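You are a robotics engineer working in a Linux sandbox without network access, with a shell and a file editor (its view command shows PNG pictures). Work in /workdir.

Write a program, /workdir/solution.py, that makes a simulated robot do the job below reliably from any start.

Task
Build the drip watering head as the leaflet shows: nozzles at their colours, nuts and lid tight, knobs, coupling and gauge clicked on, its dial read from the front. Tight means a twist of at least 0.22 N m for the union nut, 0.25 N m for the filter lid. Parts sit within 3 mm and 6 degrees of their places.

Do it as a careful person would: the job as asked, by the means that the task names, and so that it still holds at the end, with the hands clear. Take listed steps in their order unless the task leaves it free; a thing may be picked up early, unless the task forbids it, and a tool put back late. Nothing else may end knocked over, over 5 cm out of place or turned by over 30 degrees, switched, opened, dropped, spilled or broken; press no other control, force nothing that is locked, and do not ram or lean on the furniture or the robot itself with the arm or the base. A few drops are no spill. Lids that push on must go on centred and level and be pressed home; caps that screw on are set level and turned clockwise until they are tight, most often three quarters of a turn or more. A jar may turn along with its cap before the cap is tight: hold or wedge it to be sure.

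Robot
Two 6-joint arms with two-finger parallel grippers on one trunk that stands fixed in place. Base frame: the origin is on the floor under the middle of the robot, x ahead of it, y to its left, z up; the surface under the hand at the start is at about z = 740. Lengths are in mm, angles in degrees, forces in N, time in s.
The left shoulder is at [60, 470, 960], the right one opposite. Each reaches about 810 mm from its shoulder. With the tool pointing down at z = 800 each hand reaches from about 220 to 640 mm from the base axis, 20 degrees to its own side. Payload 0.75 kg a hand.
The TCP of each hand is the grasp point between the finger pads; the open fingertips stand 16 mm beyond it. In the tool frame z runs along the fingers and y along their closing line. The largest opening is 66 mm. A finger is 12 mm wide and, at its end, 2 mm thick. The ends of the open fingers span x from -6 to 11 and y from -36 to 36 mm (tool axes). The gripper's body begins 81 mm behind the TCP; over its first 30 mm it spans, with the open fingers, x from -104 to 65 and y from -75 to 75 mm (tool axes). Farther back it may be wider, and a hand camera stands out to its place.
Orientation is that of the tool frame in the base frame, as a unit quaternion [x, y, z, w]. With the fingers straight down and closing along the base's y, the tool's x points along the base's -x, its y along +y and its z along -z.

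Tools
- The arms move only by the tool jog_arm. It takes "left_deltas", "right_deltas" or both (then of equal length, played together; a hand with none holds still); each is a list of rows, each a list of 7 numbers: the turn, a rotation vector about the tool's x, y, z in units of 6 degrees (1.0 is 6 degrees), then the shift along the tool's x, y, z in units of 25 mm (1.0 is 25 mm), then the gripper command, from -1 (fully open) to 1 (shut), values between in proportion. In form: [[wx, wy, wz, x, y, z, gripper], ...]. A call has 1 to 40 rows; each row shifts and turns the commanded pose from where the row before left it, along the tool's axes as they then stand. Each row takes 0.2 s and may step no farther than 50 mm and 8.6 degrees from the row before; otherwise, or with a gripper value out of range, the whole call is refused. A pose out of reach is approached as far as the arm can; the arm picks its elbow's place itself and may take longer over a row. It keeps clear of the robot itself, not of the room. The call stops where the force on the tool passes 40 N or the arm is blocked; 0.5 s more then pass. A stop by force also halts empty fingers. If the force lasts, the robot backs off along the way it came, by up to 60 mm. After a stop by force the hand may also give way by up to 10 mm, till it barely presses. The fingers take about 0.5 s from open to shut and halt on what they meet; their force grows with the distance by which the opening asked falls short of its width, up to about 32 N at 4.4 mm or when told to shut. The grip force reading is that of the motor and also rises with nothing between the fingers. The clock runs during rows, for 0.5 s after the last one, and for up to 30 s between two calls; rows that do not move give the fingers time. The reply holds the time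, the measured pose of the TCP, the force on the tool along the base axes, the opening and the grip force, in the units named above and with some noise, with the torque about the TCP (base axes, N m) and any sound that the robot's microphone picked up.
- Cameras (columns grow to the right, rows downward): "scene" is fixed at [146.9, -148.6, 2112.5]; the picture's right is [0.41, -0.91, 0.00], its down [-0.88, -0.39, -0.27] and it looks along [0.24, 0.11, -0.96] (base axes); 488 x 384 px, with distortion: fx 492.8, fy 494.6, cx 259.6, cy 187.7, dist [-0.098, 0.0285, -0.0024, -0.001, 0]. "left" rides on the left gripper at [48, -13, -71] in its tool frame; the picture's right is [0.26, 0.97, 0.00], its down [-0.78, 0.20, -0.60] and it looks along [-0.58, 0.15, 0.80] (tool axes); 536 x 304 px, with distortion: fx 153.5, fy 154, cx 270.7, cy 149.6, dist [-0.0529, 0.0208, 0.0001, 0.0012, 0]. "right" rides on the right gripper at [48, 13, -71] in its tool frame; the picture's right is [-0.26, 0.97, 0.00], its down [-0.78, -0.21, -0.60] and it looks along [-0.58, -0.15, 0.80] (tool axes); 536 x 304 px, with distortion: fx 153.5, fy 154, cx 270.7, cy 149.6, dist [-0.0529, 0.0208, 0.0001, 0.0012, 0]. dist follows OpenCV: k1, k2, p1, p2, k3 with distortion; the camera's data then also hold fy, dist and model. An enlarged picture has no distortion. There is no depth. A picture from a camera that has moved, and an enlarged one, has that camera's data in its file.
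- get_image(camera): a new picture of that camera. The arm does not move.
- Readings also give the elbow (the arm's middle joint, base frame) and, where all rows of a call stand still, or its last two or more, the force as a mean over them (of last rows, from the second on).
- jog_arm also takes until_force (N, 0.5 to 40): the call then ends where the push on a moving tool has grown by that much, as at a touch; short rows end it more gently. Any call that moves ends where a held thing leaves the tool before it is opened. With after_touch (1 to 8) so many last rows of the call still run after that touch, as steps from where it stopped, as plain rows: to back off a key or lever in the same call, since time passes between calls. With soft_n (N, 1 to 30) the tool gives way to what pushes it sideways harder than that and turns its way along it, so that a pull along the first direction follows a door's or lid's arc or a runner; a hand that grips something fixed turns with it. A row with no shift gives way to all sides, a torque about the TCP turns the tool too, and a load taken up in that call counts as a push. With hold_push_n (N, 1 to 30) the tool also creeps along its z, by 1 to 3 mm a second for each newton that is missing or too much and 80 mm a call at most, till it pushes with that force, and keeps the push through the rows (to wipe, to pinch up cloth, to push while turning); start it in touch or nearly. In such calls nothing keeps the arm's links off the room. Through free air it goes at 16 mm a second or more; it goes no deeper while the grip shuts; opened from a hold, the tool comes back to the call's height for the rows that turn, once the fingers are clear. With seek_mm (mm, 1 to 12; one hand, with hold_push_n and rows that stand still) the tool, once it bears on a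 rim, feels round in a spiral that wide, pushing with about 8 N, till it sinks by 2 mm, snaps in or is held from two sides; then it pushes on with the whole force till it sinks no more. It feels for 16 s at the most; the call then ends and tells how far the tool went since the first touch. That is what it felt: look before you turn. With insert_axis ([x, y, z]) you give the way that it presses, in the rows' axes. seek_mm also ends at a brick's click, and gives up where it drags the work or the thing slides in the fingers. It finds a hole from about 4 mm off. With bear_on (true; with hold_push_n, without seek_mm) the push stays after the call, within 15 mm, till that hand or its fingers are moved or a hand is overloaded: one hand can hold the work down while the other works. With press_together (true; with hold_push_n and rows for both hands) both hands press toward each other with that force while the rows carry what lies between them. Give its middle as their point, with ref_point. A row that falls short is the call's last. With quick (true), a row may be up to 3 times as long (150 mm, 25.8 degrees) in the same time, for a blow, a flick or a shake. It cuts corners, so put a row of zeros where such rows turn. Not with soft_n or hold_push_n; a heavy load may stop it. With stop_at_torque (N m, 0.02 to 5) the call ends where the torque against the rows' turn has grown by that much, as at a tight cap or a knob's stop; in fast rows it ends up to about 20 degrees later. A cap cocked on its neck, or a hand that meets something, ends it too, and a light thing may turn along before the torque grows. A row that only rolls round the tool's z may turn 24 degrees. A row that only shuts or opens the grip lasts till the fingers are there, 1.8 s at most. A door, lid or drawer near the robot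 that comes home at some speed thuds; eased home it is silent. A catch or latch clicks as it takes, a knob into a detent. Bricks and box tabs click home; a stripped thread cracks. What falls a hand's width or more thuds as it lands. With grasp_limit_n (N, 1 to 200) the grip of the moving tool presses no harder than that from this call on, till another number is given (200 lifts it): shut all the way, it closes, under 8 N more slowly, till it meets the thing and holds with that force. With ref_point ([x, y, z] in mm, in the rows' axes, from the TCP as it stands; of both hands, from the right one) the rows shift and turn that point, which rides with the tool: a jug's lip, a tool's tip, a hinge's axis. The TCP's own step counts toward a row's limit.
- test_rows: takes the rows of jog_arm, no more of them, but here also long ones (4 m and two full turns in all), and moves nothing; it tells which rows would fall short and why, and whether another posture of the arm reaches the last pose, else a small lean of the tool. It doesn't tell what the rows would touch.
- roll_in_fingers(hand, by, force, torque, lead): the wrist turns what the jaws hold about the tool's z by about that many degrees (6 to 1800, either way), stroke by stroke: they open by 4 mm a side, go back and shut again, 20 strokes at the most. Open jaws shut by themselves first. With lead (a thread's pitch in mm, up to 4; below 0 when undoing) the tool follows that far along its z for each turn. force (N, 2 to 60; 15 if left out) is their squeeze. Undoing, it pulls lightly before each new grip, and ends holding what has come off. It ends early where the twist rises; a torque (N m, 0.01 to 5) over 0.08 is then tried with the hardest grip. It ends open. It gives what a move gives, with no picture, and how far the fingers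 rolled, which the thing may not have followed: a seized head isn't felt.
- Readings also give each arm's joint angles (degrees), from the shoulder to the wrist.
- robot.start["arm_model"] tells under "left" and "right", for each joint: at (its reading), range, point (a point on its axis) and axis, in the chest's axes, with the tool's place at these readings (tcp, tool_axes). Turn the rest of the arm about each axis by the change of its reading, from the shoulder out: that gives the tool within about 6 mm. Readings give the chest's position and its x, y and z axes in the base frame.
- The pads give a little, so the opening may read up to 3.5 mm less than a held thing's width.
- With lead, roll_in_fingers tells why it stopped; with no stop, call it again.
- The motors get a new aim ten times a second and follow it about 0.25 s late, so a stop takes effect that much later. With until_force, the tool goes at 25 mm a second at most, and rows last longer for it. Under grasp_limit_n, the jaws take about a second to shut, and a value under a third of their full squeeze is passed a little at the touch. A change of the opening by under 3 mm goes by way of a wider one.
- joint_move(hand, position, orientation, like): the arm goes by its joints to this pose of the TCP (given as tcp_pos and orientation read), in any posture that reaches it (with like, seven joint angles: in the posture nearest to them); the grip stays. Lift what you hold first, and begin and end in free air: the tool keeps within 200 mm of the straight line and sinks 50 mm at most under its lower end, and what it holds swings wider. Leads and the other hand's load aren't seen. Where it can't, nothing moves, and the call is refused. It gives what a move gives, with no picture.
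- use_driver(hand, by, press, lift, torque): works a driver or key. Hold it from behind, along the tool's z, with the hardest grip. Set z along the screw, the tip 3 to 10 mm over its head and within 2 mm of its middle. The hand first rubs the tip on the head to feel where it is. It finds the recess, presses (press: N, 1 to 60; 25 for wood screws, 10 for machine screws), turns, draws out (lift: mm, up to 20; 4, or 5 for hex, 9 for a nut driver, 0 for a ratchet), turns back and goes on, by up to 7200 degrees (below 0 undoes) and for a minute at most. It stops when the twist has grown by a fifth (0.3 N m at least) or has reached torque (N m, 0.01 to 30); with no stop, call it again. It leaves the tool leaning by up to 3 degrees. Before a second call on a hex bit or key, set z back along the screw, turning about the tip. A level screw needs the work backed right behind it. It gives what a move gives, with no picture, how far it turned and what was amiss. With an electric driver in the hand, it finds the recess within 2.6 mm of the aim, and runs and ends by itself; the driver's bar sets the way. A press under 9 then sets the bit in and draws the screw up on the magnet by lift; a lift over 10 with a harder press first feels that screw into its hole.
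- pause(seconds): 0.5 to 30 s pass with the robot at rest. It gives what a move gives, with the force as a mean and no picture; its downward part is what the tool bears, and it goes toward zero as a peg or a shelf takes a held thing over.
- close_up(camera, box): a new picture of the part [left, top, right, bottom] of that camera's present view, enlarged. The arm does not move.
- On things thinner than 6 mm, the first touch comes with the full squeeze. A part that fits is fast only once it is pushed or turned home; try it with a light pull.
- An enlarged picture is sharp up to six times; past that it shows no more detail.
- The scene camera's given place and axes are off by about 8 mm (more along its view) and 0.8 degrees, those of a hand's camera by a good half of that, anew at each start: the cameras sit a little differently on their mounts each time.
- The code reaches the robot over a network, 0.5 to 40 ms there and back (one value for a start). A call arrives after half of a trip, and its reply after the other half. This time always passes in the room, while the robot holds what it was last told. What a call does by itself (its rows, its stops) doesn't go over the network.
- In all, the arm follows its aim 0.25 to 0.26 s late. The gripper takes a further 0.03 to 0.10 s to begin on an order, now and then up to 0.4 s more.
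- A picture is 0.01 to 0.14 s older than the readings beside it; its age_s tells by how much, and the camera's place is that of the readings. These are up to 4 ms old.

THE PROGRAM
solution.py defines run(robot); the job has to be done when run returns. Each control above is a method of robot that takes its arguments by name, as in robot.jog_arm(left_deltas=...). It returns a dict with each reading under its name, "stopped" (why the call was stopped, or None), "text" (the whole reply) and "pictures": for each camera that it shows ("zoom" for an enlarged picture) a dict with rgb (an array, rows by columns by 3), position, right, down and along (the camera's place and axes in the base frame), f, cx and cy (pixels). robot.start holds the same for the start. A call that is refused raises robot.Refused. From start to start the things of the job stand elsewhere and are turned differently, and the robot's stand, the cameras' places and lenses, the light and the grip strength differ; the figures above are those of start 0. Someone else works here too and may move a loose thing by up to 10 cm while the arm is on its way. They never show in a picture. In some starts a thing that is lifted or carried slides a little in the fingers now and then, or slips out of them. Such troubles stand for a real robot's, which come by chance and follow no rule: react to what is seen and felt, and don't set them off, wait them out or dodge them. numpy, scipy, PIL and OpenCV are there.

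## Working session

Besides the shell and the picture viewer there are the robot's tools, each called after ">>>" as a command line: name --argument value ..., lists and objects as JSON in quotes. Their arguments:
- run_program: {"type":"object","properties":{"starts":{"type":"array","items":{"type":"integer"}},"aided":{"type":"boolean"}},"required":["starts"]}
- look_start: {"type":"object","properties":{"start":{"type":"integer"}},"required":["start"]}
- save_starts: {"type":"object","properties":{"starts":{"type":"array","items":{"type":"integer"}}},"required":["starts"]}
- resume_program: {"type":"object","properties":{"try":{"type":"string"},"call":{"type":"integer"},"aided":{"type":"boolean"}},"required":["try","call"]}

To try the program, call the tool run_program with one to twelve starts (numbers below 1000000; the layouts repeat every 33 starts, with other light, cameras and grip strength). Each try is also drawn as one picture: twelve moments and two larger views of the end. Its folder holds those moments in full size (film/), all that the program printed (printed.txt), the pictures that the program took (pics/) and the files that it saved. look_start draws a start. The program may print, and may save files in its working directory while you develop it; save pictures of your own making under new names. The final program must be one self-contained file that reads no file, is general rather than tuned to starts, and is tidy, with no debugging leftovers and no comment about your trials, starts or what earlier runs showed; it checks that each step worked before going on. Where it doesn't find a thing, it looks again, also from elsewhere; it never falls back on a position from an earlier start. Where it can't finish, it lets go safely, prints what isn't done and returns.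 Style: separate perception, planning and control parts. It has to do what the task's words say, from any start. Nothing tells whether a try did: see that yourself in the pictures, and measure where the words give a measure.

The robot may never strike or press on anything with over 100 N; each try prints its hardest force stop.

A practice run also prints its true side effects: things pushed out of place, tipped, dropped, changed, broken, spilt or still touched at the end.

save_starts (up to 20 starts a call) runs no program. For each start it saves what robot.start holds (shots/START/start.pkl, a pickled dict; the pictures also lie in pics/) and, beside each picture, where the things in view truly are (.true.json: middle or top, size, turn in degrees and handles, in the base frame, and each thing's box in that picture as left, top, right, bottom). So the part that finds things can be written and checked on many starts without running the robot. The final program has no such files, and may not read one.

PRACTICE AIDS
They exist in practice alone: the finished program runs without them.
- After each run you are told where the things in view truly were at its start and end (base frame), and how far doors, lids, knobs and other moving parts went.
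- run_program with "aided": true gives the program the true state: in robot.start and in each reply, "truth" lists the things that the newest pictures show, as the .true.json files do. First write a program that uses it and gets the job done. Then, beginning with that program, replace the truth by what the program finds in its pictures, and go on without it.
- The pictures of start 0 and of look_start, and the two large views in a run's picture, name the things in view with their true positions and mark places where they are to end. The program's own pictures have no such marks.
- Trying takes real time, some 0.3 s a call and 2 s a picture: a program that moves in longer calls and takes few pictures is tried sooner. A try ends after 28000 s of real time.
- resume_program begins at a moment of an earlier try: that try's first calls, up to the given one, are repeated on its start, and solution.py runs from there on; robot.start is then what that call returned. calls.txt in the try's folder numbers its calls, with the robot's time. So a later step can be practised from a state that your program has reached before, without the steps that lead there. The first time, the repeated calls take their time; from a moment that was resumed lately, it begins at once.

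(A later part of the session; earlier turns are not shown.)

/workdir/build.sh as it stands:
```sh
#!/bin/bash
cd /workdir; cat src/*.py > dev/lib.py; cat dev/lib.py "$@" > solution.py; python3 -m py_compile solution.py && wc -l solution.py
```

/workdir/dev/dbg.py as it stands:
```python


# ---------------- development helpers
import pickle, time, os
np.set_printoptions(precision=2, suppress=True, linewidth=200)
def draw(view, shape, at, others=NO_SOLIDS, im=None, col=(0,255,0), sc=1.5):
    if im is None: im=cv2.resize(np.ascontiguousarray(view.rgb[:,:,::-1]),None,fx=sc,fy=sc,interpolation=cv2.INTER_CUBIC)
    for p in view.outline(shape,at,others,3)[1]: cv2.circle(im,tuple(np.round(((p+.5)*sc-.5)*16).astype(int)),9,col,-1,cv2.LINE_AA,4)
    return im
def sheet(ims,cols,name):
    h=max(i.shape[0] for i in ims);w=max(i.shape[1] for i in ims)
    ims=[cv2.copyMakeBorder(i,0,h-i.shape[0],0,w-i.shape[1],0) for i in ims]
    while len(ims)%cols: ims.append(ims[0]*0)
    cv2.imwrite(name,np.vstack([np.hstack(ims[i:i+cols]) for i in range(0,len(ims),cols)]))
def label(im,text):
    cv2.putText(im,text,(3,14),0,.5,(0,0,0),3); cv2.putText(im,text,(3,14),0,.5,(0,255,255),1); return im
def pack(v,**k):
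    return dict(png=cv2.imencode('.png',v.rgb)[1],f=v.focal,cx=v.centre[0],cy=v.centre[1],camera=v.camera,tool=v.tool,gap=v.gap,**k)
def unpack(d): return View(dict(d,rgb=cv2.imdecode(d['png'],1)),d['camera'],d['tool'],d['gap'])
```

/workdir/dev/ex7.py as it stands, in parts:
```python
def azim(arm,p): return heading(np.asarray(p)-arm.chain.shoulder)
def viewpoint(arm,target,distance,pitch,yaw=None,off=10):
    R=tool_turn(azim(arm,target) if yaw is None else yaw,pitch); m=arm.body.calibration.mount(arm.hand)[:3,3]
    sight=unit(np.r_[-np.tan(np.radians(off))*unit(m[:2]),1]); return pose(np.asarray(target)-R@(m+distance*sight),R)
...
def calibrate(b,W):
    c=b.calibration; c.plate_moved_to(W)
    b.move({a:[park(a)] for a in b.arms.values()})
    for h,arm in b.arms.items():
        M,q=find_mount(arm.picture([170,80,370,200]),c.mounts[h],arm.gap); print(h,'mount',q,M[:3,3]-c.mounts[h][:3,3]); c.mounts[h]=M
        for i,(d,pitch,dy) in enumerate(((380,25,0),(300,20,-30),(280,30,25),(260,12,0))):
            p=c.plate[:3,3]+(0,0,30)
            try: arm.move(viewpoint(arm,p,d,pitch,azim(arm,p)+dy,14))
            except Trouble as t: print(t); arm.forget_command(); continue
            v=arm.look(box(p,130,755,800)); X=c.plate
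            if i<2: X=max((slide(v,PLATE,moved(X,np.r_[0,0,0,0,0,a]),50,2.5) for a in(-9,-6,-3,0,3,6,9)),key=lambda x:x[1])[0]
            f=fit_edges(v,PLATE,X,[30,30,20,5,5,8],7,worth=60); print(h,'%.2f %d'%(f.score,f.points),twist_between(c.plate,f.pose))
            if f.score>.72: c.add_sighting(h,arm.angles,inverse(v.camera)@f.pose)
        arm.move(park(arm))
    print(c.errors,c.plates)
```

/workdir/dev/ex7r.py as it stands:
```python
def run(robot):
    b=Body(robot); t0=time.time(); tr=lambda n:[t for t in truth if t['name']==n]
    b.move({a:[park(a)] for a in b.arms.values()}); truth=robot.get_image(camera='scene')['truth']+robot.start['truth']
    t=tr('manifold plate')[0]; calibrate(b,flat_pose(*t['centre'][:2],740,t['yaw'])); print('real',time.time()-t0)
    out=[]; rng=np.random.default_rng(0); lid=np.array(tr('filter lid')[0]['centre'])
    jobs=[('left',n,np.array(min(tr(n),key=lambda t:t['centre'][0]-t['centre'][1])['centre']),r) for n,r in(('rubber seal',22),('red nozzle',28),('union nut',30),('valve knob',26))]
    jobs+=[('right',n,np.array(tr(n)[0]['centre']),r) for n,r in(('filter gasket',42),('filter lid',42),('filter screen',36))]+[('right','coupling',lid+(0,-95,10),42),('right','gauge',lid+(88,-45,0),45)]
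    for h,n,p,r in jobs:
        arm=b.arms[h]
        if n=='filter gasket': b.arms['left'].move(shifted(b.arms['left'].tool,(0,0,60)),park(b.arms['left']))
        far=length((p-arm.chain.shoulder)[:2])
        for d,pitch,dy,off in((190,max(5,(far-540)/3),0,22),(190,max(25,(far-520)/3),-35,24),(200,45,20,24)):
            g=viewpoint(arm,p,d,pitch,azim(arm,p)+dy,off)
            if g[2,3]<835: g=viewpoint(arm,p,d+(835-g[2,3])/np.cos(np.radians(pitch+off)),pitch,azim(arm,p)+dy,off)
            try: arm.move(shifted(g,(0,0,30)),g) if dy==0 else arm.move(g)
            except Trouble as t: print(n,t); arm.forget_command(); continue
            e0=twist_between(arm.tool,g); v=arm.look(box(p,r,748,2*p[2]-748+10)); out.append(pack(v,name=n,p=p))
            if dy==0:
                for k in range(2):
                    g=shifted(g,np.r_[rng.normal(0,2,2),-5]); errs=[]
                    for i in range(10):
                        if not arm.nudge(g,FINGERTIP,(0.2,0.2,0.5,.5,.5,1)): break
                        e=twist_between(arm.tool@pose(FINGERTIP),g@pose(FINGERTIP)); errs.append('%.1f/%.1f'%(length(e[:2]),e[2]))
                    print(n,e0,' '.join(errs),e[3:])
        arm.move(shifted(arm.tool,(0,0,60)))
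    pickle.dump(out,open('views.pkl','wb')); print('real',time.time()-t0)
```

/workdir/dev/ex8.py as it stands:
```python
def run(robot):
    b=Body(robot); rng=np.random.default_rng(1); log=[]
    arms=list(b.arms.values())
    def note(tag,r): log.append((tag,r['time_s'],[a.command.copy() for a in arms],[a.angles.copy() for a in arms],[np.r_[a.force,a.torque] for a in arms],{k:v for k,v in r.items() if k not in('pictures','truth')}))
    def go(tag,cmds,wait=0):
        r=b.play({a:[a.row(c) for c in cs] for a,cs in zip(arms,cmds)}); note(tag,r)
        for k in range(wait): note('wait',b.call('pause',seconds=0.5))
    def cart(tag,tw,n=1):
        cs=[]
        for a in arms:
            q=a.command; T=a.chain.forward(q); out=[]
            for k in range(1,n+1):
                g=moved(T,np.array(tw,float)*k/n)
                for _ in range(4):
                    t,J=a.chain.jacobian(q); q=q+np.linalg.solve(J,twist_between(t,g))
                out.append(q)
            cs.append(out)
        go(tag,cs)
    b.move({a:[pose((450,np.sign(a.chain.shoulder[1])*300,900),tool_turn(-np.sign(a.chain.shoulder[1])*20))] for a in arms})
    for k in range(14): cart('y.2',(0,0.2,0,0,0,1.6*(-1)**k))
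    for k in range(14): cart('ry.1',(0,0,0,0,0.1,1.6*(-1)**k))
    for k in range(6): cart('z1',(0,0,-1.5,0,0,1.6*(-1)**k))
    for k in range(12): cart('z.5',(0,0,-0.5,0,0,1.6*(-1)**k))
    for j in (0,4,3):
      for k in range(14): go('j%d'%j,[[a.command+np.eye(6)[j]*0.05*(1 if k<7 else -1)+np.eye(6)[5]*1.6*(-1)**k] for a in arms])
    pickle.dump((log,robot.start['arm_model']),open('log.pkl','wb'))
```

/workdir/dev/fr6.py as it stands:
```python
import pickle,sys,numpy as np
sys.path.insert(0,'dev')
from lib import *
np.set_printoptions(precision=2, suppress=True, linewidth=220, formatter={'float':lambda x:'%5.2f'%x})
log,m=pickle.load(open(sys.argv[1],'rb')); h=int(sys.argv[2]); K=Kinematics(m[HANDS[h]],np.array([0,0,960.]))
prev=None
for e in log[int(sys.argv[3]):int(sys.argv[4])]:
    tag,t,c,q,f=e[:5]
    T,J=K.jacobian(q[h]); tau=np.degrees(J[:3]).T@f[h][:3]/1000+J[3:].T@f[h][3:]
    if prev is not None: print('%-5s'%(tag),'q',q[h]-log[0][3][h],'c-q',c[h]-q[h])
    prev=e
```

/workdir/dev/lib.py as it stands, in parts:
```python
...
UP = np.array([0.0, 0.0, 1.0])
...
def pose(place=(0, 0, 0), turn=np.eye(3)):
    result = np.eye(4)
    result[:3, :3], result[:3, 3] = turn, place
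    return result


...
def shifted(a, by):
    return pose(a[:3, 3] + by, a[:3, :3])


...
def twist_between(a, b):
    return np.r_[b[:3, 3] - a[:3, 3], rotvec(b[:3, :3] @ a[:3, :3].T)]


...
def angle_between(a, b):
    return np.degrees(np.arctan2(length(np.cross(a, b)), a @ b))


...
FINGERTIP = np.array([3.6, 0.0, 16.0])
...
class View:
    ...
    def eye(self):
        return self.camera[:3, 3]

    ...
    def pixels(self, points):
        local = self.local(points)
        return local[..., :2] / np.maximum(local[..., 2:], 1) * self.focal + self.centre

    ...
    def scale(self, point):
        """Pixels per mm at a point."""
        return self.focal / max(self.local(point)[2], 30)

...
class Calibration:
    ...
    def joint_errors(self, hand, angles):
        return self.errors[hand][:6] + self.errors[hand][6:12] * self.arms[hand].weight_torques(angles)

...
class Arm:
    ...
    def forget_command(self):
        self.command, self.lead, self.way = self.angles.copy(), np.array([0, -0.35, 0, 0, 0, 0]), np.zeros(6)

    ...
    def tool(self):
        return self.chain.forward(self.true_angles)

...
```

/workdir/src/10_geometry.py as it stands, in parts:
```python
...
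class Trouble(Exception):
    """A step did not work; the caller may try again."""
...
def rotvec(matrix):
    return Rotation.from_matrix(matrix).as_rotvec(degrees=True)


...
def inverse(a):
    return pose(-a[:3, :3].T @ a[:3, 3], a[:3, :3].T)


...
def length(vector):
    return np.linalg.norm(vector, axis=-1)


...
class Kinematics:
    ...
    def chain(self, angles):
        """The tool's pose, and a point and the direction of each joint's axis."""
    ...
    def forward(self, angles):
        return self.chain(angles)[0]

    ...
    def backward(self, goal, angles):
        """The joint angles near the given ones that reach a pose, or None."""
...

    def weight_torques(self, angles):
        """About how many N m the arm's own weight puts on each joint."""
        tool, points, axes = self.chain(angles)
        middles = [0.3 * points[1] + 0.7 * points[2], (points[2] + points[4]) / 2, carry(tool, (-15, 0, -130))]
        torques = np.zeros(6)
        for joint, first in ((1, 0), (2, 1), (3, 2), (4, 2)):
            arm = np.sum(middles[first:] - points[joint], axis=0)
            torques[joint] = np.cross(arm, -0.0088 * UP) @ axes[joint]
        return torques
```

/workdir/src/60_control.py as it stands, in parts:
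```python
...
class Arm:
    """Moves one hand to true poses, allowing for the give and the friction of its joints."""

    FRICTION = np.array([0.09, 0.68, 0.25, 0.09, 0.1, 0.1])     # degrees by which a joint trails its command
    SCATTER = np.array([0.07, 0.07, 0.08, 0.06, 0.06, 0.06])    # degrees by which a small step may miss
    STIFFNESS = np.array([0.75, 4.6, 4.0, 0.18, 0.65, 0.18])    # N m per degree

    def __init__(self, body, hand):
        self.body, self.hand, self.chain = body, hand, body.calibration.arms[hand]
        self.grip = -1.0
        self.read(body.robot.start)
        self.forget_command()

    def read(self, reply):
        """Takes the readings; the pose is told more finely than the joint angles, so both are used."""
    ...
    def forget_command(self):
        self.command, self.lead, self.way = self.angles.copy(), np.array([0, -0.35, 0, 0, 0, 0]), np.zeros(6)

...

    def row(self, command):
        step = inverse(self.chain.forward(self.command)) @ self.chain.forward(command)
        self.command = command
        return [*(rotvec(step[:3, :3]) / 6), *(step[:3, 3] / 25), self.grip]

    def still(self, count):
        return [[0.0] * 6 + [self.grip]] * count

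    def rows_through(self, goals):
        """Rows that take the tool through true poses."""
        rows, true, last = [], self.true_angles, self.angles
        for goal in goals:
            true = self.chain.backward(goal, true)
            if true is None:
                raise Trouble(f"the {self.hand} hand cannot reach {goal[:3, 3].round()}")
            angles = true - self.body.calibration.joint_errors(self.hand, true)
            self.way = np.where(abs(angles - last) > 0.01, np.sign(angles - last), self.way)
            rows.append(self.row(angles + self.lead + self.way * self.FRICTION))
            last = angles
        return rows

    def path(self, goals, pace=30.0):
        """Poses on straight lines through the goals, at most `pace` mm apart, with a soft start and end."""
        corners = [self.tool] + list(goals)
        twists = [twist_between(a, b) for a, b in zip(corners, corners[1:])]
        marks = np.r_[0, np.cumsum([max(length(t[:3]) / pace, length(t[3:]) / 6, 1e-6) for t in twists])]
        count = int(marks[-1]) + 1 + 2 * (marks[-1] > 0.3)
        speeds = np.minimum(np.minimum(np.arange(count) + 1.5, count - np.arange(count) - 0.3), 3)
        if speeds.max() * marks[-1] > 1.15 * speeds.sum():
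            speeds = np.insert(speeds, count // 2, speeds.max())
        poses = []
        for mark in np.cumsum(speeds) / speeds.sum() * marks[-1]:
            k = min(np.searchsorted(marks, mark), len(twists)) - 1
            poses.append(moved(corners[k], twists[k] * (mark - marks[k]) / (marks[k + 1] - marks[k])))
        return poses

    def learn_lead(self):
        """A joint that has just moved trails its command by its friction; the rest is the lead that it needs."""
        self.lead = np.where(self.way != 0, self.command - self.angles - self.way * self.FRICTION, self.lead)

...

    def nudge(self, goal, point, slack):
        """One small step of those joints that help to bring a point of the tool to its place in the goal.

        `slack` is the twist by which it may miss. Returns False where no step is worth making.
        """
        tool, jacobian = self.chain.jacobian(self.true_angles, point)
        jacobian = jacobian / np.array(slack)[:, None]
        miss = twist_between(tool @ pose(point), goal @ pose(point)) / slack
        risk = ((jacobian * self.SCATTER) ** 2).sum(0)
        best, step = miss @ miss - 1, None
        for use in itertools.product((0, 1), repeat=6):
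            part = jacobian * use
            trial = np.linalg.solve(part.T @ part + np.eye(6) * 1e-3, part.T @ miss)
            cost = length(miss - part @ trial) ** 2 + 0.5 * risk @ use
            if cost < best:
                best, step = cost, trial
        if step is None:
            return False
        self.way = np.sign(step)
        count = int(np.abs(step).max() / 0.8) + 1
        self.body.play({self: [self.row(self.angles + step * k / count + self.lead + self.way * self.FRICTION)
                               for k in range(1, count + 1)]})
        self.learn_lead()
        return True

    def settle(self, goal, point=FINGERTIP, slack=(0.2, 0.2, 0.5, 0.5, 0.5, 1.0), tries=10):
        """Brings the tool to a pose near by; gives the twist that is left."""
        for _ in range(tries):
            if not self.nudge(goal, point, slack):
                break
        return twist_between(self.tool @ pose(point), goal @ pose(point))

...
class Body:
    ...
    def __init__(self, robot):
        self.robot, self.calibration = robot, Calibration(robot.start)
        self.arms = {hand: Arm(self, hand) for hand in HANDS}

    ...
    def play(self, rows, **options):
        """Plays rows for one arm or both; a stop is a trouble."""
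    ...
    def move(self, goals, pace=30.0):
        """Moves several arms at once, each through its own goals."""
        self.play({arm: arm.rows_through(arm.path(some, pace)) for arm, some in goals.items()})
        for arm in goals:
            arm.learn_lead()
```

```bash
cd /workdir; python3 - <<'EOF'
s=open('src/60_control.py').read()
a=s.index('    FRICTION = np.array'); b=s.index('    def __init__(self, body, hand)')
s=s[:a]+'''    SCATTER = np.array([0.08, 0.15, 0.15, 0.12, 0.12, 0.15])    # degrees by which a small step may miss
    STIFFNESS = np.array([0.75, 4.6, 4.0, 0.18, 0.65, 0.18])    # N m per degree

'''+s[b:]
s=s.replace("self.angles.copy(), np.array([0, -0.35, 0, 0, 0, 0]), np.zeros(6)","self.angles.copy(), np.zeros(6), np.zeros(6)")
a=s.index('    def row(self, command)'); b=s.index('    def still(self')
s=s[:a]+'''    def trail(self, angles, way):
        """How far the joints stay behind their command when they have last moved that way."""
        load = self.chain.weight_torques(angles)[1]
        friction = np.array([0.13, 0.17 + 0.08 * load, 0.28, 0.11, 0.18, 0.1])
        return way * friction + (0, 0.55 - 0.13 * load, 0, 0, 0, 0)

    def rows_to(self, command):
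        """One row, or as many as it takes, to a command for the joints."""
        step = inverse(self.chain.forward(self.command)) @ self.chain.forward(command)
        turn = rotvec(step[:3, :3])
        if length(turn) > 8.4 or length(step[:3, 3]) > 49:
            return self.rows_to((self.command + command) / 2) + self.rows_to(command)
        self.command = command
        return [[*(turn / 6), *(step[:3, 3] / 25), self.grip]]

'''+s[b:]
a=s.index('    def rows_through(self'); b=s.index('    def path(self')
s=s[:a]+'''    def rows_through(self, postures):
        """Rows that take the joints through true angles."""
        rows, last = [], self.angles
        for true in postures:
            angles = true - self.body.calibration.joint_errors(self.hand, true)
            self.way = np.where(abs(angles - last) > 0.01, np.sign(angles - last), self.way)
            rows += self.rows_to(angles + self.lead + self.trail(angles, self.way))
            last = angles
        return rows

    def postures(self, goals, pace=30.0):
        postures = [self.true_angles]
        for goal in self.path(goals, pace):
            postures.append(self.chain.backward(goal, postures[-1]))
            if not self.chain.at_ease(postures[-1]):
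                raise Trouble(f"the {self.hand} hand cannot reach {goal[:3, 3].round()}")
        return postures[1:]

'''+s[b:]
a=s.index('    def learn_lead(self'); b=s.index('    def nudge(self')
s=s[:a]+'''    def learn_lead(self, share):
        """Beyond its trail, a joint that has just moved shows the lead that it needs."""
        self.lead += share * (self.command - self.angles - self.trail(self.angles, self.way) - self.lead)

    def move(self, *goals, pace=30.0):
        self.body.move({self: goals}, pace)

'''+s[b:]
a=s.index('        risk = ((jacobian'); b=s.index('    def settle(self')
s=s[:a]+'''        risk = ((jacobian * self.SCATTER) ** 2).sum(0)
        best, step = miss @ miss - 1, None
        for use in itertools.product((0, 1), repeat=6):
            part = jacobian * use
            trial = np.linalg.solve(part.T @ part + np.eye(6) * 1e-3, part.T @ miss)
            cost = length(miss - part @ trial) ** 2 + risk @ (use * np.where(trial * self.way < 0, self.REVERSAL, 0.3))
            if cost < best:
                best, step = cost, trial
        if step is None:
            return False
        way = np.where(step != 0, np.sign(step), self.way)
        command = self.command + step + self.trail(self.angles, way) - self.trail(self.angles, self.way)
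        self.way = way
        self.body.play({self: self.rows_to(command)})
        self.learn_lead(0.4)
        return True

'''+s[b:]
s=s.replace("    STIFFNESS = np.array([0.75","    REVERSAL = np.array([0.4, 4.0, 1.5, 0.4, 0.4, 0.4])         # how much worse it is where it turns back\n    STIFFNESS = np.array([0.75")
s=s.replace('''        self.play({arm: arm.rows_through(arm.path(some, pace)) for arm, some in goals.items()})
        for arm in goals:
            arm.learn_lead()''','''        postures = {arm: arm.postures(some, pace) for arm, some in goals.items()}
        self.play({arm: arm.rows_through(some) for arm, some in postures.items()})
        for arm in goals:
            arm.learn_lead(0.8)''')
open('src/60_control.py','w').write(s)
s=open('src/10_geometry.py').read()
s=s.replace('''    def weight_torques(self''','''    def at_ease(self, angles):
        """Whether a posture keeps clear of the joints' ends, of a stretched elbow and of a straight wrist."""
        if angles is None or (angles < self.limits[:, 0] + 6).any() or (angles > self.limits[:, 1] - 6).any():
            return False
        _, points, _ = self.chain(angles)
        return length(points[4] - self.shoulder) < 594 and angles[4] > 15

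    def weight_torques(self''')
open('src/10_geometry.py','w').write(s)
EOF
python3 - <<'EOF'
import pickle,numpy as np
log,m=pickle.load(open('/workdir/runs/013_start3/log.pkl','rb'))
for k,v in m['left'].items(): print(k,v)
EOF
```

```text
at [42.52, 15.05, 0.0, 82.61, 0.07, 83.25, 42.25]
range [[-175.0, 175.0], [-104.0, 70.0], [0.0, 0.0], [2.0, 178.0], [-175.0, 175.0], [-105.0, 126.0], [-175.0, 175.0]]
point [[60.0, 470.0, -48.0], [60.0, 470.0, 0.0], [60.0, 470.0, 0.0], [159.8, 378.5, 274.3], [305.9, 244.5, 247.6], [378.9, 177.5, 234.3], [377.6, 178.5, 129.5]]
axis [[0.0, 0.0, -1.0], [0.6759, 0.737, 0.0], [0.0, 0.0, 0.0], [0.6759, 0.737, 0.0], [-0.7304, 0.6699, 0.1332], [0.6758, 0.7371, -0.0012], [0.0125, -0.0098, 0.9999]]
slides [False, False, False, False, False, False, False]
tcp [376.5, 179.5, 34.6]
tool_axes [[-0.9999, 0.0039, 0.0118], [0.004, 0.9999, 0.0097], [-0.0117, 0.0098, -0.9999]]
```

```bash
cd /workdir; python3 - <<'EOF'
s=open('dev/ex7.py').read()
s=s.replace("""            try: arm.move(viewpoint(arm,p,d,pitch,azim(arm,p)+dy,14))
            except Trouble as t: print(t); arm.forget_command(); continue
""","""            for more in (0,10,20,None):
                if more is None: break
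                try: arm.move(viewpoint(arm,p,d,pitch+more,azim(arm,p)+dy,14+more)); break
                except Trouble as t: pass
            if more is None: continue
""")
s=s.replace("print(h,'%.2f %d'%(f.score,f.points),twist_between(c.plate,f.pose))","print(h,'%.2f'%f.score,end=' ')").replace("    print(c.errors,c.plates)","    print(c.plates)")
s=s.replace("print(h,'mount',q,M[:3,3]-c.mounts[h][:3,3]); ","")
open('dev/ex7.py','w').write(s)
s=open('dev/ex7r.py').read()
s=s.replace("print(n,t); arm.forget_command(); continue","print(n,t); continue")
s=s.replace("(200,45,20,24)","(190,max(32,(far-500)/3),20,34)")
s=s.replace("print(n,e0,' '.join(errs),e[3:])","print(n,e0[:3] if k==0 else '',' '.join(errs),e[3:])").replace("(0.2,0.2,0.5,.5,.5,1)","(0.3,0.3,1,.8,.8,1.5)")
s=s.replace("g=shifted(g,np.r_[rng.normal(0,2,2),-5]); errs=[]","g=shifted(g,np.r_[rng.normal(0,1,2),-8]); arm.move(g,pace=8); e=twist_between(arm.tool@pose(FINGERTIP),g@pose(FINGERTIP)); errs=['%.1f/%.1f:'%(length(e[:2]),e[2])]")
s=s.replace("if g[2,3]<835: g=viewpoint(arm,p,d+(835-g[2,3])","if g[2,3]<845: g=viewpoint(arm,p,d+(845-g[2,3])")
s=s.replace("        arm.move(shifted(arm.tool,(0,0,60)))","        arm.move(shifted(arm.tool,(0,0,30)))")
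open('dev/ex7r.py','w').write(s)
EOF
./build.sh dev/dbg.py dev/ex7.py dev/ex7r.py
```

```text
793 solution.py
```

>>> run_program --starts '[3,16]' --aided true

```text
start 3: the program ran to its end; ended at 194 s after 195 calls; force stops 0; side effects: none; picture: runs/016_start3/film.png
truly, at the start (base frame, mm): manifold plate middle [506.0, 44.0, 779.0], turned -96.0 degrees; rubber seal middle [440.0, 400.0, 757.0], turned -90.0 degrees; red nozzle middle [505.0, 330.0, 771.0], turned -90.0 degrees; rubber seal middle [440.0, 330.0, 757.0], turned -90.0 degrees; blue nozzle middle [505.0, 260.0, 771.0], turned -90.0 degrees; rubber seal middle [440.0, 260.0, 757.0], turned -90.0 degrees; yellow nozzle middle [505.0, 400.0, 771.0], turned -90.0 degrees; filter screen middle [408.0, -143.0, 772.0], turned -26.0 degrees; filter gasket middle [455.0, -260.0, 757.0], turned -90.0 degrees; union nut middle [575.0, 405.0, 756.0], turned -90.0 degrees; valve knob middle [643.0, 400.0, 758.0], turned -90.0 degrees; union nut middle [575.0, 330.0, 756.0], turned -90.0 degrees; valve knob middle [643.0, 330.0, 758.0], turned -90.0 degrees; union nut middle [575.0, 255.0, 756.0], turned -90.0 degrees; valve knob middle [661.0, 251.0, 758.0], turned 171.0 degrees; filter lid middle [545.0, -170.0, 763.0], turned -90.0 degrees
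truly, at the end (base frame, mm): manifold plate middle [506.0, 44.0, 779.0], turned -96.0 degrees; rubber seal middle [440.0, 400.0, 757.0], turned -90.0 degrees; red nozzle middle [505.0, 330.0, 771.0], turned -90.0 degrees; rubber seal middle [440.0, 330.0, 757.0], turned -90.0 degrees; blue nozzle middle [505.0, 260.0, 771.0], turned -90.0 degrees; rubber seal middle [440.0, 260.0, 757.0], turned -90.0 degrees; yellow nozzle middle [505.0, 400.0, 771.0], turned -90.0 degrees; filter screen middle [408.0, -143.0, 772.0], turned -26.0 degrees; filter gasket middle [455.0, -260.0, 757.0], turned -90.0 degrees; union nut middle [575.0, 405.0, 756.0], turned -90.0 degrees; valve knob middle [643.0, 400.0, 758.0], turned -90.0 degrees; union nut middle [575.0, 330.0, 756.0], turned -90.0 degrees; valve knob middle [643.0, 330.0, 758.0], turned -90.0 degrees; union nut middle [575.0, 255.0, 756.0], turned -90.0 degrees; valve knob middle [661.0, 251.0, 758.0], turned 171.0 degrees; filter lid middle [545.0, -170.0, 763.0], turned -90.0 degrees
left 0.90 left 0.88 left 0.89 left 0.88 right 0.84 right 0.85 right 0.85 right 0.84 [array([511.45,  43.52, -96.61])]
real 25.511828660964966
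rubber seal [-1.32  3.55 -1.28] 1.2/-0.0: 0.9/-0.1 0.6/0.4 0.3/0.7 [-0.04  0.06  0.01]
rubber seal  1.2/-0.2: 1.1/0.0 1.1/0.6 0.7/0.6 1.0/1.3 1.1/1.4 0.2/1.3 [-0.05  0.1  -0.08]
rubber seal the left hand cannot reach [341. 413. 845.]
red nozzle [-4.3  -0.35 -5.32] 2.8/-0.8: 0.8/-0.3 1.1/-0.1 0.9/0.5 0.9/0.5 1.0/0.6 0.5/0.9 0.2/0.8 [ 0.08 -0.1   0.02]
red nozzle  1.5/-2.4: 0.6/0.6 2.5/1.8 1.5/2.2 1.7/2.2 1.7/2.9 1.0/2.9 2.2/3.1 1.6/3.3 0.5/-1.3 0.3/-2.0 [0.19 0.36 0.19]
red nozzle the left hand cannot reach [411. 346. 853.]
union nut [-0.42  1.28 -1.06] 0.9/0.1: 1.3/0.8 1.0/0.9 1.3/0.8 1.5/3.0 0.5/3.3 0.8/-0.9 0.8/-2.2 3.8/-3.0 2.1/-1.3 1.4/-0.5 [-0.42  0.32 -0.23]
union nut  2.0/2.0: 0.2/3.4 [ 0.48 -0.36  0.48]
union nut the left hand cannot reach [451. 390. 846.]
valve knob [-2.8   0.79 -3.86] 0.4/-0.9: [-0.04  0.19 -0.22]
valve knob  0.7/0.8: 0.9/2.4 0.8/2.5 0.3/2.6 [-0.09 -0.02 -0.47]
filter gasket [-1.12 -3.04 -2.19] 2.1/0.1: 0.7/2.2 0.7/2.3 0.8/2.8 0.8/2.8 0.7/3.6 0.7/-1.3 0.3/-1.8 [-0.08  0.69 -0.1 ]
filter gasket  1.4/-2.1: 1.1/-0.8 1.1/-0.7 1.4/1.3 0.3/1.2 [ 0.14 -0.21 -0.1 ]
filter gasket the right hand cannot reach [ 360. -300.  846.]
filter lid [-1.04 -1.67 -3.36] 0.5/1.1: 1.0/2.8 1.5/4.3 1.3/-2.6 0.8/-1.7 1.7/-1.6 0.9/-1.6 1.2/-1.9 1.1/-2.1 0.6/-1.7 0.9/-1.5 [-0.43  0.62  0.17]
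filter lid  2.0/2.4: 0.6/2.5 1.6/-0.8 0.4/-0.4 0.7/-0.9 1.6/-0.7 0.6/-0.4 0.8/-0.3 0.6/-0.3 1.4/-0.3 0.7/-0.1 [ 0.46 -0.76  0.07]
filter screen [-3.49  0.57 -5.12] 0.3/0.8: [ 0.26  0.24 -0.15]
filter screen  1.4/-0.3: 1.1/1.0 0.9/1.1 1.2/1.8 0.7/2.4 0.5/2.8 1.4/2.6 1.2/2.8 1.6/4.2 0.9/-2.5 1.6/-2.8 [-1.13  0.76 -0.32]
filter screen the right hand cannot reach [ 335. -207.  852.]
coupling [-1.49 -1.66  0.93] 0.6/-0.9: 0.4/-0.2 0.6/-0.3 0.3/-0.4 [0.3  0.15 0.38]
coupling  1.1/0.8: 0.5/2.1 0.9/3.4 1.1/-1.5 1.2/-3.1 0.3/-2.7 0.5/1.4 0.4/1.3 0.2/0.7 [-0.62  1.15 -0.19]
coupling the right hand cannot reach [ 450. -308.  851.]
gauge [ 1.62 -1.32  2.67] 1.3/-0.0: 0.7/0.2 0.7/0.3 1.1/0.4 0.5/0.9 0.5/1.0 0.5/1.2 0.4/1.3 0.4/1.5 0.3/1.5 [ 0.11 -0.08 -0.24]
gauge  0.8/-1.0: 1.0/0.1 0.7/0.4 0.1/1.0 [ 0.15 -0.16  0.34]
gauge the right hand cannot reach [ 476. -277.  848.]
real 157.3833372592926

start 16: the program ran to its end; ended at 172 s after 162 calls; force stops 0; side effects: none; picture: runs/016_start16/film.png
truly, at the start (base frame, mm): manifold plate middle [518.0, 40.0, 779.0], turned 13.0 degrees; rubber seal middle [440.0, 400.0, 757.0], turned -90.0 degrees; red nozzle middle [505.0, 330.0, 771.0], turned -90.0 degrees; rubber seal middle [440.0, 330.0, 757.0], turned -90.0 degrees; blue nozzle middle [505.0, 260.0, 771.0], turned -90.0 degrees; rubber seal middle [440.0, 260.0, 757.0], turned -90.0 degrees; yellow nozzle middle [505.0, 400.0, 771.0], turned -90.0 degrees; filter screen middle [349.0, -183.0, 754.0], turned 86.0 degrees; filter gasket middle [443.0, -260.0, 757.0], turned -90.0 degrees; union nut middle [565.0, 386.0, 756.0], turned 160.0 degrees; valve knob middle [643.0, 400.0, 758.0], turned -90.0 degrees; union nut middle [575.0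, 330.0, 756.0], turned -90.0 degrees; valve knob middle [643.0, 330.0, 758.0], turned -90.0 degrees; union nut middle [579.0, 264.0, 756.0], turned 36.0 degrees; valve knob middle [640.0, 249.0, 758.0], turned 125.0 degrees; filter lid middle [534.0, -171.0, 763.0], turned -90.0 degrees
truly, at the end (base frame, mm): manifold plate middle [518.0, 40.0, 779.0], turned 13.0 degrees; rubber seal middle [440.0, 400.0, 757.0], turned -90.0 degrees; red nozzle middle [505.0, 330.0, 771.0], turned -90.0 degrees; rubber seal middle [440.0, 330.0, 757.0], turned -90.0 degrees; blue nozzle middle [505.0, 260.0, 771.0], turned -90.0 degrees; rubber seal middle [440.0, 260.0, 757.0], turned -90.0 degrees; yellow nozzle middle [505.0, 400.0, 771.0], turned -90.0 degrees; filter screen middle [349.0, -183.0, 754.0], turned 86.0 degrees; filter gasket middle [443.0, -260.0, 757.0], turned -90.0 degrees; union nut middle [565.0, 386.0, 756.0], turned 160.0 degrees; valve knob middle [643.0, 400.0, 758.0], turned -90.0 degrees; union nut middle [575.0, 330.0, 756.0], turned -90.0 degrees; valve knob middle [643.0, 330.0, 758.0], turned -90.0 degrees; union nut middle [579.0, 264.0, 756.0], turned 36.0 degrees; valve knob middle [640.0, 249.0, 758.0], turned 125.0 degrees; filter lid middle [534.0, -171.0, 763.0], turned -90.0 degrees
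left 0.87 left 0.87 left 0.84 left 0.88 right 0.85 right 0.88 right 0.85 right 0.83 [array([518.68,  38.23,  12.59])]
real 25.713606595993042
rubber seal [ 2.67  3.98 -1.03] 1.0/-0.2: 0.8/1.0 0.3/1.1 [ 0.1  -0.15 -0.01]
rubber seal  2.2/-1.6: 0.7/1.1 1.3/2.0 0.3/2.0 [ 0.04 -0.39  0.23]
rubber seal the left hand cannot reach [348. 408. 846.]
red nozzle [-4.    1.16 -5.99] 2.7/-0.8: 0.2/-0.4 [ 0.6  -0.21 -0.05]
red nozzle  1.2/-0.4: 1.1/0.1 0.1/0.4 [-0.13 -0.12 -0.1 ]
red nozzle the left hand cannot reach [415. 344. 852.]
union nut [-3.59 -0.12 -5.23] 0.9/0.8: 0.4/0.9 [-0.2  -0.02  0.02]
union nut  0.9/-1.0: 1.2/-0.0 0.1/0.4 [-0.18 -0.15 -0.22]
union nut the left hand cannot reach [448. 373. 846.]
valve knob [-4.01  0.66 -2.11] 1.3/1.3: 1.2/1.6 0.8/1.8 0.6/1.8 0.2/1.8 [-0.18  0.17  0.12]
valve knob  2.0/-2.1: 1.9/1.6 0.1/1.6 [0.06 0.22 0.11]
filter gasket [-0.94 -1.42 -3.1 ] 0.8/1.8: 0.7/2.2 0.5/2.0 0.5/2.2 0.7/3.1 0.3/3.1 [0.06 0.09 0.03]
filter gasket  1.0/0.3: 0.4/0.2 0.1/0.4 [ 0.38  0.16 -0.06]
filter gasket the right hand cannot reach [ 343. -306.  847.]
filter lid [-1.26  1.6   0.85] 1.4/-1.0: 0.9/1.0 1.2/1.9 0.5/2.9 0.3/3.0 [0.27 0.65 0.1 ]
filter lid  0.8/-0.8: 1.1/1.3 1.0/1.5 1.5/1.1 1.0/1.6 0.2/1.6 [-0.26 -0.36 -0.25]
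filter lid the right hand cannot reach [ 431. -245.  848.]
filter screen [ 1.14 -1.25 -1.3 ] 0.8/0.6: 1.2/2.5 0.5/2.9 0.7/2.8 0.3/2.8 [-0.3  -0.43 -0.2 ]
filter screen  2.6/-1.7: 1.0/0.8 0.6/0.9 0.6/1.0 0.6/1.0 1.4/1.3 0.5/1.6 0.1/1.6 [ 0.45 -0.04  0.03]
filter screen the right hand cannot reach [ 262. -258.  848.]
coupling [-0.82 -1.15  0.79] 2.7/1.2: 0.7/1.3 1.4/1.6 0.8/2.0 1.7/2.6 0.1/2.6 [0.57 0.49 0.55]
coupling  0.6/-3.0: 0.4/1.0 1.1/1.1 1.0/1.1 1.7/1.9 1.0/2.1 0.5/2.1 0.7/2.9 1.5/2.9 1.0/3.8 1.1/-2.8 [-0.41  0.01 -0.02]
coupling the right hand cannot reach [ 439. -303.  853.]
gauge [-0.16  1.42  0.9 ] 1.7/0.9: 1.4/1.1 0.6/1.9 1.1/1.3 1.5/2.1 1.3/1.7 1.0/2.6 0.9/2.0 1.0/2.7 1.3/3.1 0.6/2.7 [0.52 0.33 0.44]
gauge  1.4/-1.2: 0.4/0.7 2.0/1.5 0.5/1.3 0.3/1.3 [-0.15 -0.24 -0.14]
gauge the right hand cannot reach [ 487. -269.  848.]
real 138.7397005558014
```

```bash
cd /workdir; python3 - <<'EOF'
s=open('dev/ex8.py').read()
s=s.replace("{a:[a.row(c) for c in cs] for a,cs in zip(arms,cmds)}","{a:sum([a.rows_to(c) for c in cs],[]) for a,cs in zip(arms,cmds)}")
i=s.index("    for k in range(14): cart('y.2'")
s=s[:i]+'''    C=[a.command.copy() for a in arms]; e=np.eye(6)
    for k in range(8): go('rep5',[[c+e[5]*3,c+e[5]*3,c] for c in C])
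    for k in range(8): go('repall',[[c+2,c+2,c+1,c+.3,c] for c in C])
    for k in range(16): go('ramp4',[[c+e[4]*1.5,c+e[4]*1.5,c+e[4]*.7,c+e[4]*(.3-.05*k),c-e[4]*.05*k] for c in C])
    for k in range(16): go('ramp0',[[c+e[0]*1,c+e[0]*1,c+e[0]*.5,c+e[0]*(.2-.03*k),c-e[0]*.03*k] for c in C])
    pickle.dump((log,robot.start['arm_model']),open('log.pkl','wb'))
'''
open('dev/ex8.py','w').write(s)
EOF
./build.sh dev/dbg.py dev/ex7.py dev/ex8.py; sed -i "s/,'c-q',c\[h\]-q\[h\])/,'c-q',c[h]-q[h],e[5][HANDS[h]+'_tcp_pos'],np.array(e[5][HANDS[h]+'_joint angles'])[[0,1,3,4,5,6]].tolist())/" dev/fr6.py
```

```text
792 solution.py
```

>>> run_program --starts '[3]' --aided true

```text
start 3: the program ran to its end; ended at 73 s after 49 calls; force stops 0; side effects: none; picture: runs/017_start3/film.png
truly, at the start (base frame, mm): manifold plate middle [506.0, 44.0, 779.0], turned -96.0 degrees; rubber seal middle [440.0, 400.0, 757.0], turned -90.0 degrees; red nozzle middle [505.0, 330.0, 771.0], turned -90.0 degrees; rubber seal middle [440.0, 330.0, 757.0], turned -90.0 degrees; blue nozzle middle [505.0, 260.0, 771.0], turned -90.0 degrees; rubber seal middle [440.0, 260.0, 757.0], turned -90.0 degrees; yellow nozzle middle [505.0, 400.0, 771.0], turned -90.0 degrees; filter screen middle [408.0, -143.0, 772.0], turned -26.0 degrees; filter gasket middle [455.0, -260.0, 757.0], turned -90.0 degrees; union nut middle [575.0, 405.0, 756.0], turned -90.0 degrees; valve knob middle [643.0, 400.0, 758.0], turned -90.0 degrees; union nut middle [575.0, 330.0, 756.0], turned -90.0 degrees; valve knob middle [643.0, 330.0, 758.0], turned -90.0 degrees; union nut middle [575.0, 255.0, 756.0], turned -90.0 degrees; valve knob middle [661.0, 251.0, 758.0],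 turned 171.0 degrees; filter lid middle [545.0, -170.0, 763.0], turned -90.0 degrees
truly, at the end (base frame, mm): manifold plate middle [506.0, 44.0, 779.0], turned -96.0 degrees; rubber seal middle [440.0, 400.0, 757.0], turned -90.0 degrees; red nozzle middle [505.0, 330.0, 771.0], turned -90.0 degrees; rubber seal middle [440.0, 330.0, 757.0], turned -90.0 degrees; blue nozzle middle [505.0, 260.0, 771.0], turned -90.0 degrees; rubber seal middle [440.0, 260.0, 757.0], turned -90.0 degrees; yellow nozzle middle [505.0, 400.0, 771.0], turned -90.0 degrees; filter screen middle [408.0, -143.0, 772.0], turned -26.0 degrees; filter gasket middle [455.0, -260.0, 757.0], turned -90.0 degrees; union nut middle [575.0, 405.0, 756.0], turned -90.0 degrees; valve knob middle [643.0, 400.0, 758.0], turned -90.0 degrees; union nut middle [575.0, 330.0, 756.0], turned -90.0 degrees; valve knob middle [643.0, 330.0, 758.0], turned -90.0 degrees; union nut middle [575.0, 255.0, 756.0], turned -90.0 degrees; valve knob middle [661.0, 251.0, 758.0], turned 171.0 degrees; filter lid middle [545.0, -170.0, 763.0], turned -90.0 degrees
```

```bash
cd /workdir; python3 dev/fr6.py runs/017_start3/log.pkl 0 0 100 | cut -c1-120
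```

```text
rep5  q [-0.01  0.38 -0.01  0.05  0.28 -0.15] c-q [-0.05  0.26  0.00 -0.45 -0.05  0.05] [448.5, 299.4, 898.0] [23.5, 18.
rep5  q [-0.01  0.36  0.00 -0.13  0.09 -0.02] c-q [-0.05  0.28 -0.01 -0.27  0.14 -0.08] [449.2, 299.7, 898.1] [23.5, 18.
rep5  q [-0.03  0.37  0.02 -0.09  0.10  0.00] c-q [-0.03  0.28 -0.03 -0.31  0.13 -0.10] [449.1, 299.7, 898.0] [23.4, 18.
rep5  q [-0.01  0.37  0.02 -0.13  0.10  0.19] c-q [-0.06  0.28 -0.02 -0.28  0.13 -0.29] [449.1, 299.7, 898.0] [23.5, 18.
rep5  q [-0.02  0.41 -0.03 -0.10  0.14  0.22] c-q [-0.04  0.24  0.02 -0.30  0.09 -0.32] [449.1, 299.7, 897.9] [23.5, 18.
rep5  q [-0.02  0.40 -0.03 -0.11  0.11  0.11] c-q [-0.04  0.24  0.02 -0.29  0.12 -0.21] [449.2, 299.7, 897.9] [23.5, 18.
rep5  q [-0.02  0.42 -0.03 -0.12  0.13  0.18] c-q [-0.05  0.22  0.02 -0.28  0.10 -0.29] [449.2, 299.7, 897.8] [23.5, 18.
repall q [ 0.02  1.98 -0.13  0.19  0.82 -0.41] c-q [-0.09 -1.34  0.12 -0.59 -0.59  0.30] [445.2, 300.0, 886.8] [23.5, 20
repall q [ 0.22  1.81  0.41  0.08  0.32 -0.01] c-q [-0.29 -1.17 -0.42 -0.49 -0.09 -0.09] [443.8, 299.4, 885.5] [23.7, 20
repall q [ 0.10  1.38  0.93  0.17  0.23 -0.03] c-q [-0.16 -0.74 -0.94 -0.57 -0.00 -0.07] [442.0, 300.9, 886.3] [23.6, 19
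repall q [ 0.15  1.58  0.56  0.08  0.19 -0.11] c-q [-0.22 -0.94 -0.57 -0.48  0.04  0.00] [443.9, 299.9, 886.5] [23.6, 20
repall q [ 0.23  1.72  0.84 -0.02 -0.10  0.00] c-q [-0.30 -1.07 -0.85 -0.38  0.33 -0.11] [443.0, 300.0, 884.2] [23.7, 20
repall q [ 0.36  1.76  0.61 -0.01  0.20  0.49] c-q [-0.43 -1.12 -0.62 -0.39  0.03 -0.59] [442.8, 299.0, 885.0] [23.8, 20
repall q [ 0.16  1.80  0.20  0.08  0.60 -0.03] c-q [-0.22 -1.15 -0.21 -0.49 -0.37 -0.07] [444.2, 299.7, 886.6] [23.6, 20
repall q [ 0.20  1.72  0.42 -0.05  0.39  0.17] c-q [-0.27 -1.08 -0.43 -0.36 -0.16 -0.27] [443.8, 300.0, 886.1] [23.7, 20
ramp4 q [ 0.14  1.53  0.32  0.09  0.37 -0.21] c-q [-0.21 -0.88 -0.33 -0.49 -0.14  0.11] [444.7, 299.6, 888.0] [23.6, 20.
ramp4 q [ 0.08  1.42  0.11  0.08  0.67 -0.30] c-q [-0.14 -0.78 -0.12 -0.48 -0.49  0.20] [445.2, 300.0, 889.8] [23.6, 19.
ramp4 q [ 0.09  1.29  0.12  0.06  0.51 -0.01] c-q [-0.16 -0.65 -0.13 -0.46 -0.38 -0.09] [445.7, 299.7, 890.7] [23.6, 19.
ramp4 q [ 0.07  1.28  0.09  0.04 -0.01 -0.02] c-q [-0.14 -0.64 -0.10 -0.44  0.09 -0.08] [447.7, 299.1, 890.9] [23.6, 19.
ramp4 q [ 0.13  1.22  0.17 -0.09  0.25  0.19] c-q [-0.19 -0.57 -0.18 -0.31 -0.22 -0.29] [446.4, 299.6, 891.0] [23.6, 19.
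ramp4 q [ 0.12  1.19  0.17 -0.03  0.34  0.18] c-q [-0.18 -0.55 -0.18 -0.38 -0.36 -0.28] [446.1, 299.6, 891.2] [23.6, 19.
ramp4 q [ 0.11  1.19  0.14 -0.03 -0.09  0.17] c-q [-0.18 -0.55 -0.15 -0.37  0.02 -0.28] [447.7, 299.0, 891.3] [23.6, 19.
ramp4 q [ 0.03  1.18  0.10  0.08  0.29 -0.11] c-q [-0.10 -0.54 -0.11 -0.49 -0.41  0.00] [446.8, 299.6, 891.6] [23.5, 19.
ramp4 q [ 0.05  1.15  0.06  0.10 -0.07 -0.10] c-q [-0.12 -0.51 -0.07 -0.50 -0.10  0.00] [448.1, 298.8, 891.9] [23.5, 19.
ramp4 q [ 0.05  1.12  0.08  0.10 -0.10 -0.10] c-q [-0.11 -0.48 -0.09 -0.50 -0.12  0.00] [448.2, 298.8, 892.1] [23.5, 19.
ramp4 q [ 0.04  1.10  0.12  0.08 -0.28 -0.10] c-q [-0.11 -0.46 -0.13 -0.49  0.01  0.00] [448.6, 298.7, 892.1] [23.5, 19.
ramp4 q [ 0.12  1.07  0.22  0.10 -0.40  0.09] c-q [-0.19 -0.43 -0.23 -0.50  0.08 -0.19] [448.2, 298.2, 891.8] [23.6, 19.
ramp4 q [ 0.12  1.07  0.15  0.09 -0.09  0.09] c-q [-0.19 -0.43 -0.16 -0.49 -0.29 -0.20] [447.6, 298.5, 892.1] [23.6, 19.
ramp4 q [ 0.12  1.06  0.13  0.09 -0.43  0.09] c-q [-0.19 -0.42 -0.14 -0.49  0.01 -0.19] [448.8, 298.0, 892.2] [23.6, 19.
ramp4 q [ 0.09  1.05  0.22  0.08 -0.73 -0.09] c-q [-0.16 -0.40 -0.23 -0.48  0.26 -0.01] [449.4, 298.0, 891.9] [23.6, 19.
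ramp4 q [ 0.09  1.04  0.23  0.08 -0.62 -0.09] c-q [-0.15 -0.40 -0.24 -0.49  0.10 -0.01] [449.0, 298.2, 891.9] [23.6, 19.
ramp0 q [ 0.33  1.00  0.23  0.08 -0.18 -0.02] c-q [-0.39 -0.36 -0.24 -0.48  0.41 -0.09] [446.9, 297.2, 892.3] [23.8, 19.
ramp0 q [ 0.36  0.98  0.24  0.10 -0.17 -0.01] c-q [-0.46 -0.34 -0.25 -0.50  0.40 -0.10] [446.7, 296.9, 892.4] [23.8, 19.
ramp0 q [ 0.26  0.98  0.23  0.08 -0.17 -0.03] c-q [-0.39 -0.34 -0.24 -0.48  0.40 -0.07] [447.1, 297.6, 892.5] [23.7, 19.
ramp0 q [ 0.22  0.93  0.27  0.05 -0.19 -0.15] c-q [-0.37 -0.29 -0.28 -0.45  0.42  0.05] [447.2, 298.1, 892.6] [23.7, 19.
ramp0 q [ 0.19  0.93  0.27  0.05 -0.19 -0.02] c-q [-0.37 -0.29 -0.28 -0.46  0.42 -0.08] [447.3, 298.3, 892.6] [23.7, 19.
ramp0 q [ 0.14  0.93  0.26  0.08 -0.19 -0.01] c-q [-0.35 -0.29 -0.27 -0.48  0.42 -0.10] [447.4, 298.5, 892.6] [23.6, 19.
ramp0 q [ 0.25  0.94  0.27  0.09 -0.19 -0.00] c-q [-0.50 -0.30 -0.28 -0.49  0.42 -0.10] [447.0, 297.7, 892.5] [23.7, 19.
ramp0 q [ 0.14  0.90  0.28  0.08 -0.17 -0.00] c-q [-0.42 -0.26 -0.29 -0.49  0.40 -0.10] [447.2, 298.5, 892.8] [23.6, 19.
ramp0 q [ 0.12  0.90  0.27  0.07 -0.17 -0.01] c-q [-0.42 -0.25 -0.28 -0.47  0.40 -0.09] [447.4, 298.7, 892.9] [23.6, 19.
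ramp0 q [ 0.09  0.89  0.26  0.06 -0.16  0.09] c-q [-0.43 -0.24 -0.27 -0.47  0.39 -0.19] [447.5, 298.9, 893.0] [23.6, 19.
ramp0 q [ 0.02  0.88  0.25  0.08 -0.16  0.10] c-q [-0.38 -0.24 -0.26 -0.48  0.39 -0.20] [447.8, 299.3, 893.1] [23.5, 19.
ramp0 q [ 0.01  0.85  0.27  0.09 -0.21 -0.01] c-q [-0.40 -0.20 -0.28 -0.50  0.44 -0.09] [447.9, 299.3, 893.2] [23.5, 19.
ramp0 q [-0.07  0.81  0.34  0.10 -0.29 -0.11] c-q [-0.35 -0.17 -0.35 -0.50  0.52  0.00] [448.1, 299.8, 893.2] [23.4, 19.
ramp0 q [-0.12  0.81  0.34  0.08 -0.29 -0.12] c-q [-0.33 -0.16 -0.35 -0.48  0.52  0.02] [448.3, 300.3, 893.2] [23.4, 19.
ramp0 q [-0.20  0.80  0.32 -0.00 -0.18 -0.10] c-q [-0.28 -0.15 -0.33 -0.40  0.41 -0.00] [448.4, 301.1, 893.4] [23.3, 19.
ramp0 q [-0.35  0.87  0.25  0.00 -0.22 -0.10] c-q [-0.16 -0.22 -0.26 -0.41  0.45  0.00] [449.2, 301.9, 893.1] [23.1, 19.
```

```bash
cd /workdir
cat dev/lib.py dev/dbg.py > dev/L.py; cat > dev/v1.py <<'EOF'
import sys; sys.path.insert(0,'dev')
from L import *
V=pickle.load(open('runs/016_start3/views.pkl','rb'))
ims=[]
for d in V:
    v=unpack(d); c=v.pixels(d['p']); el=90-angle_between(v.eye-d['p'],UP)
    im=np.ascontiguousarray(v.rgb[:,:,::-1]); x=int(np.clip(c[0]-150,0,236)); ims.append(label(im[:,x:x+300].copy(),'%s el%d s%.1f'%(d['name'],el,v.scale(d['p']))))
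sheet(ims,5,'dev/t.png'); print(len(ims))
EOF
python3 dev/v1.py
```

```text
20
```

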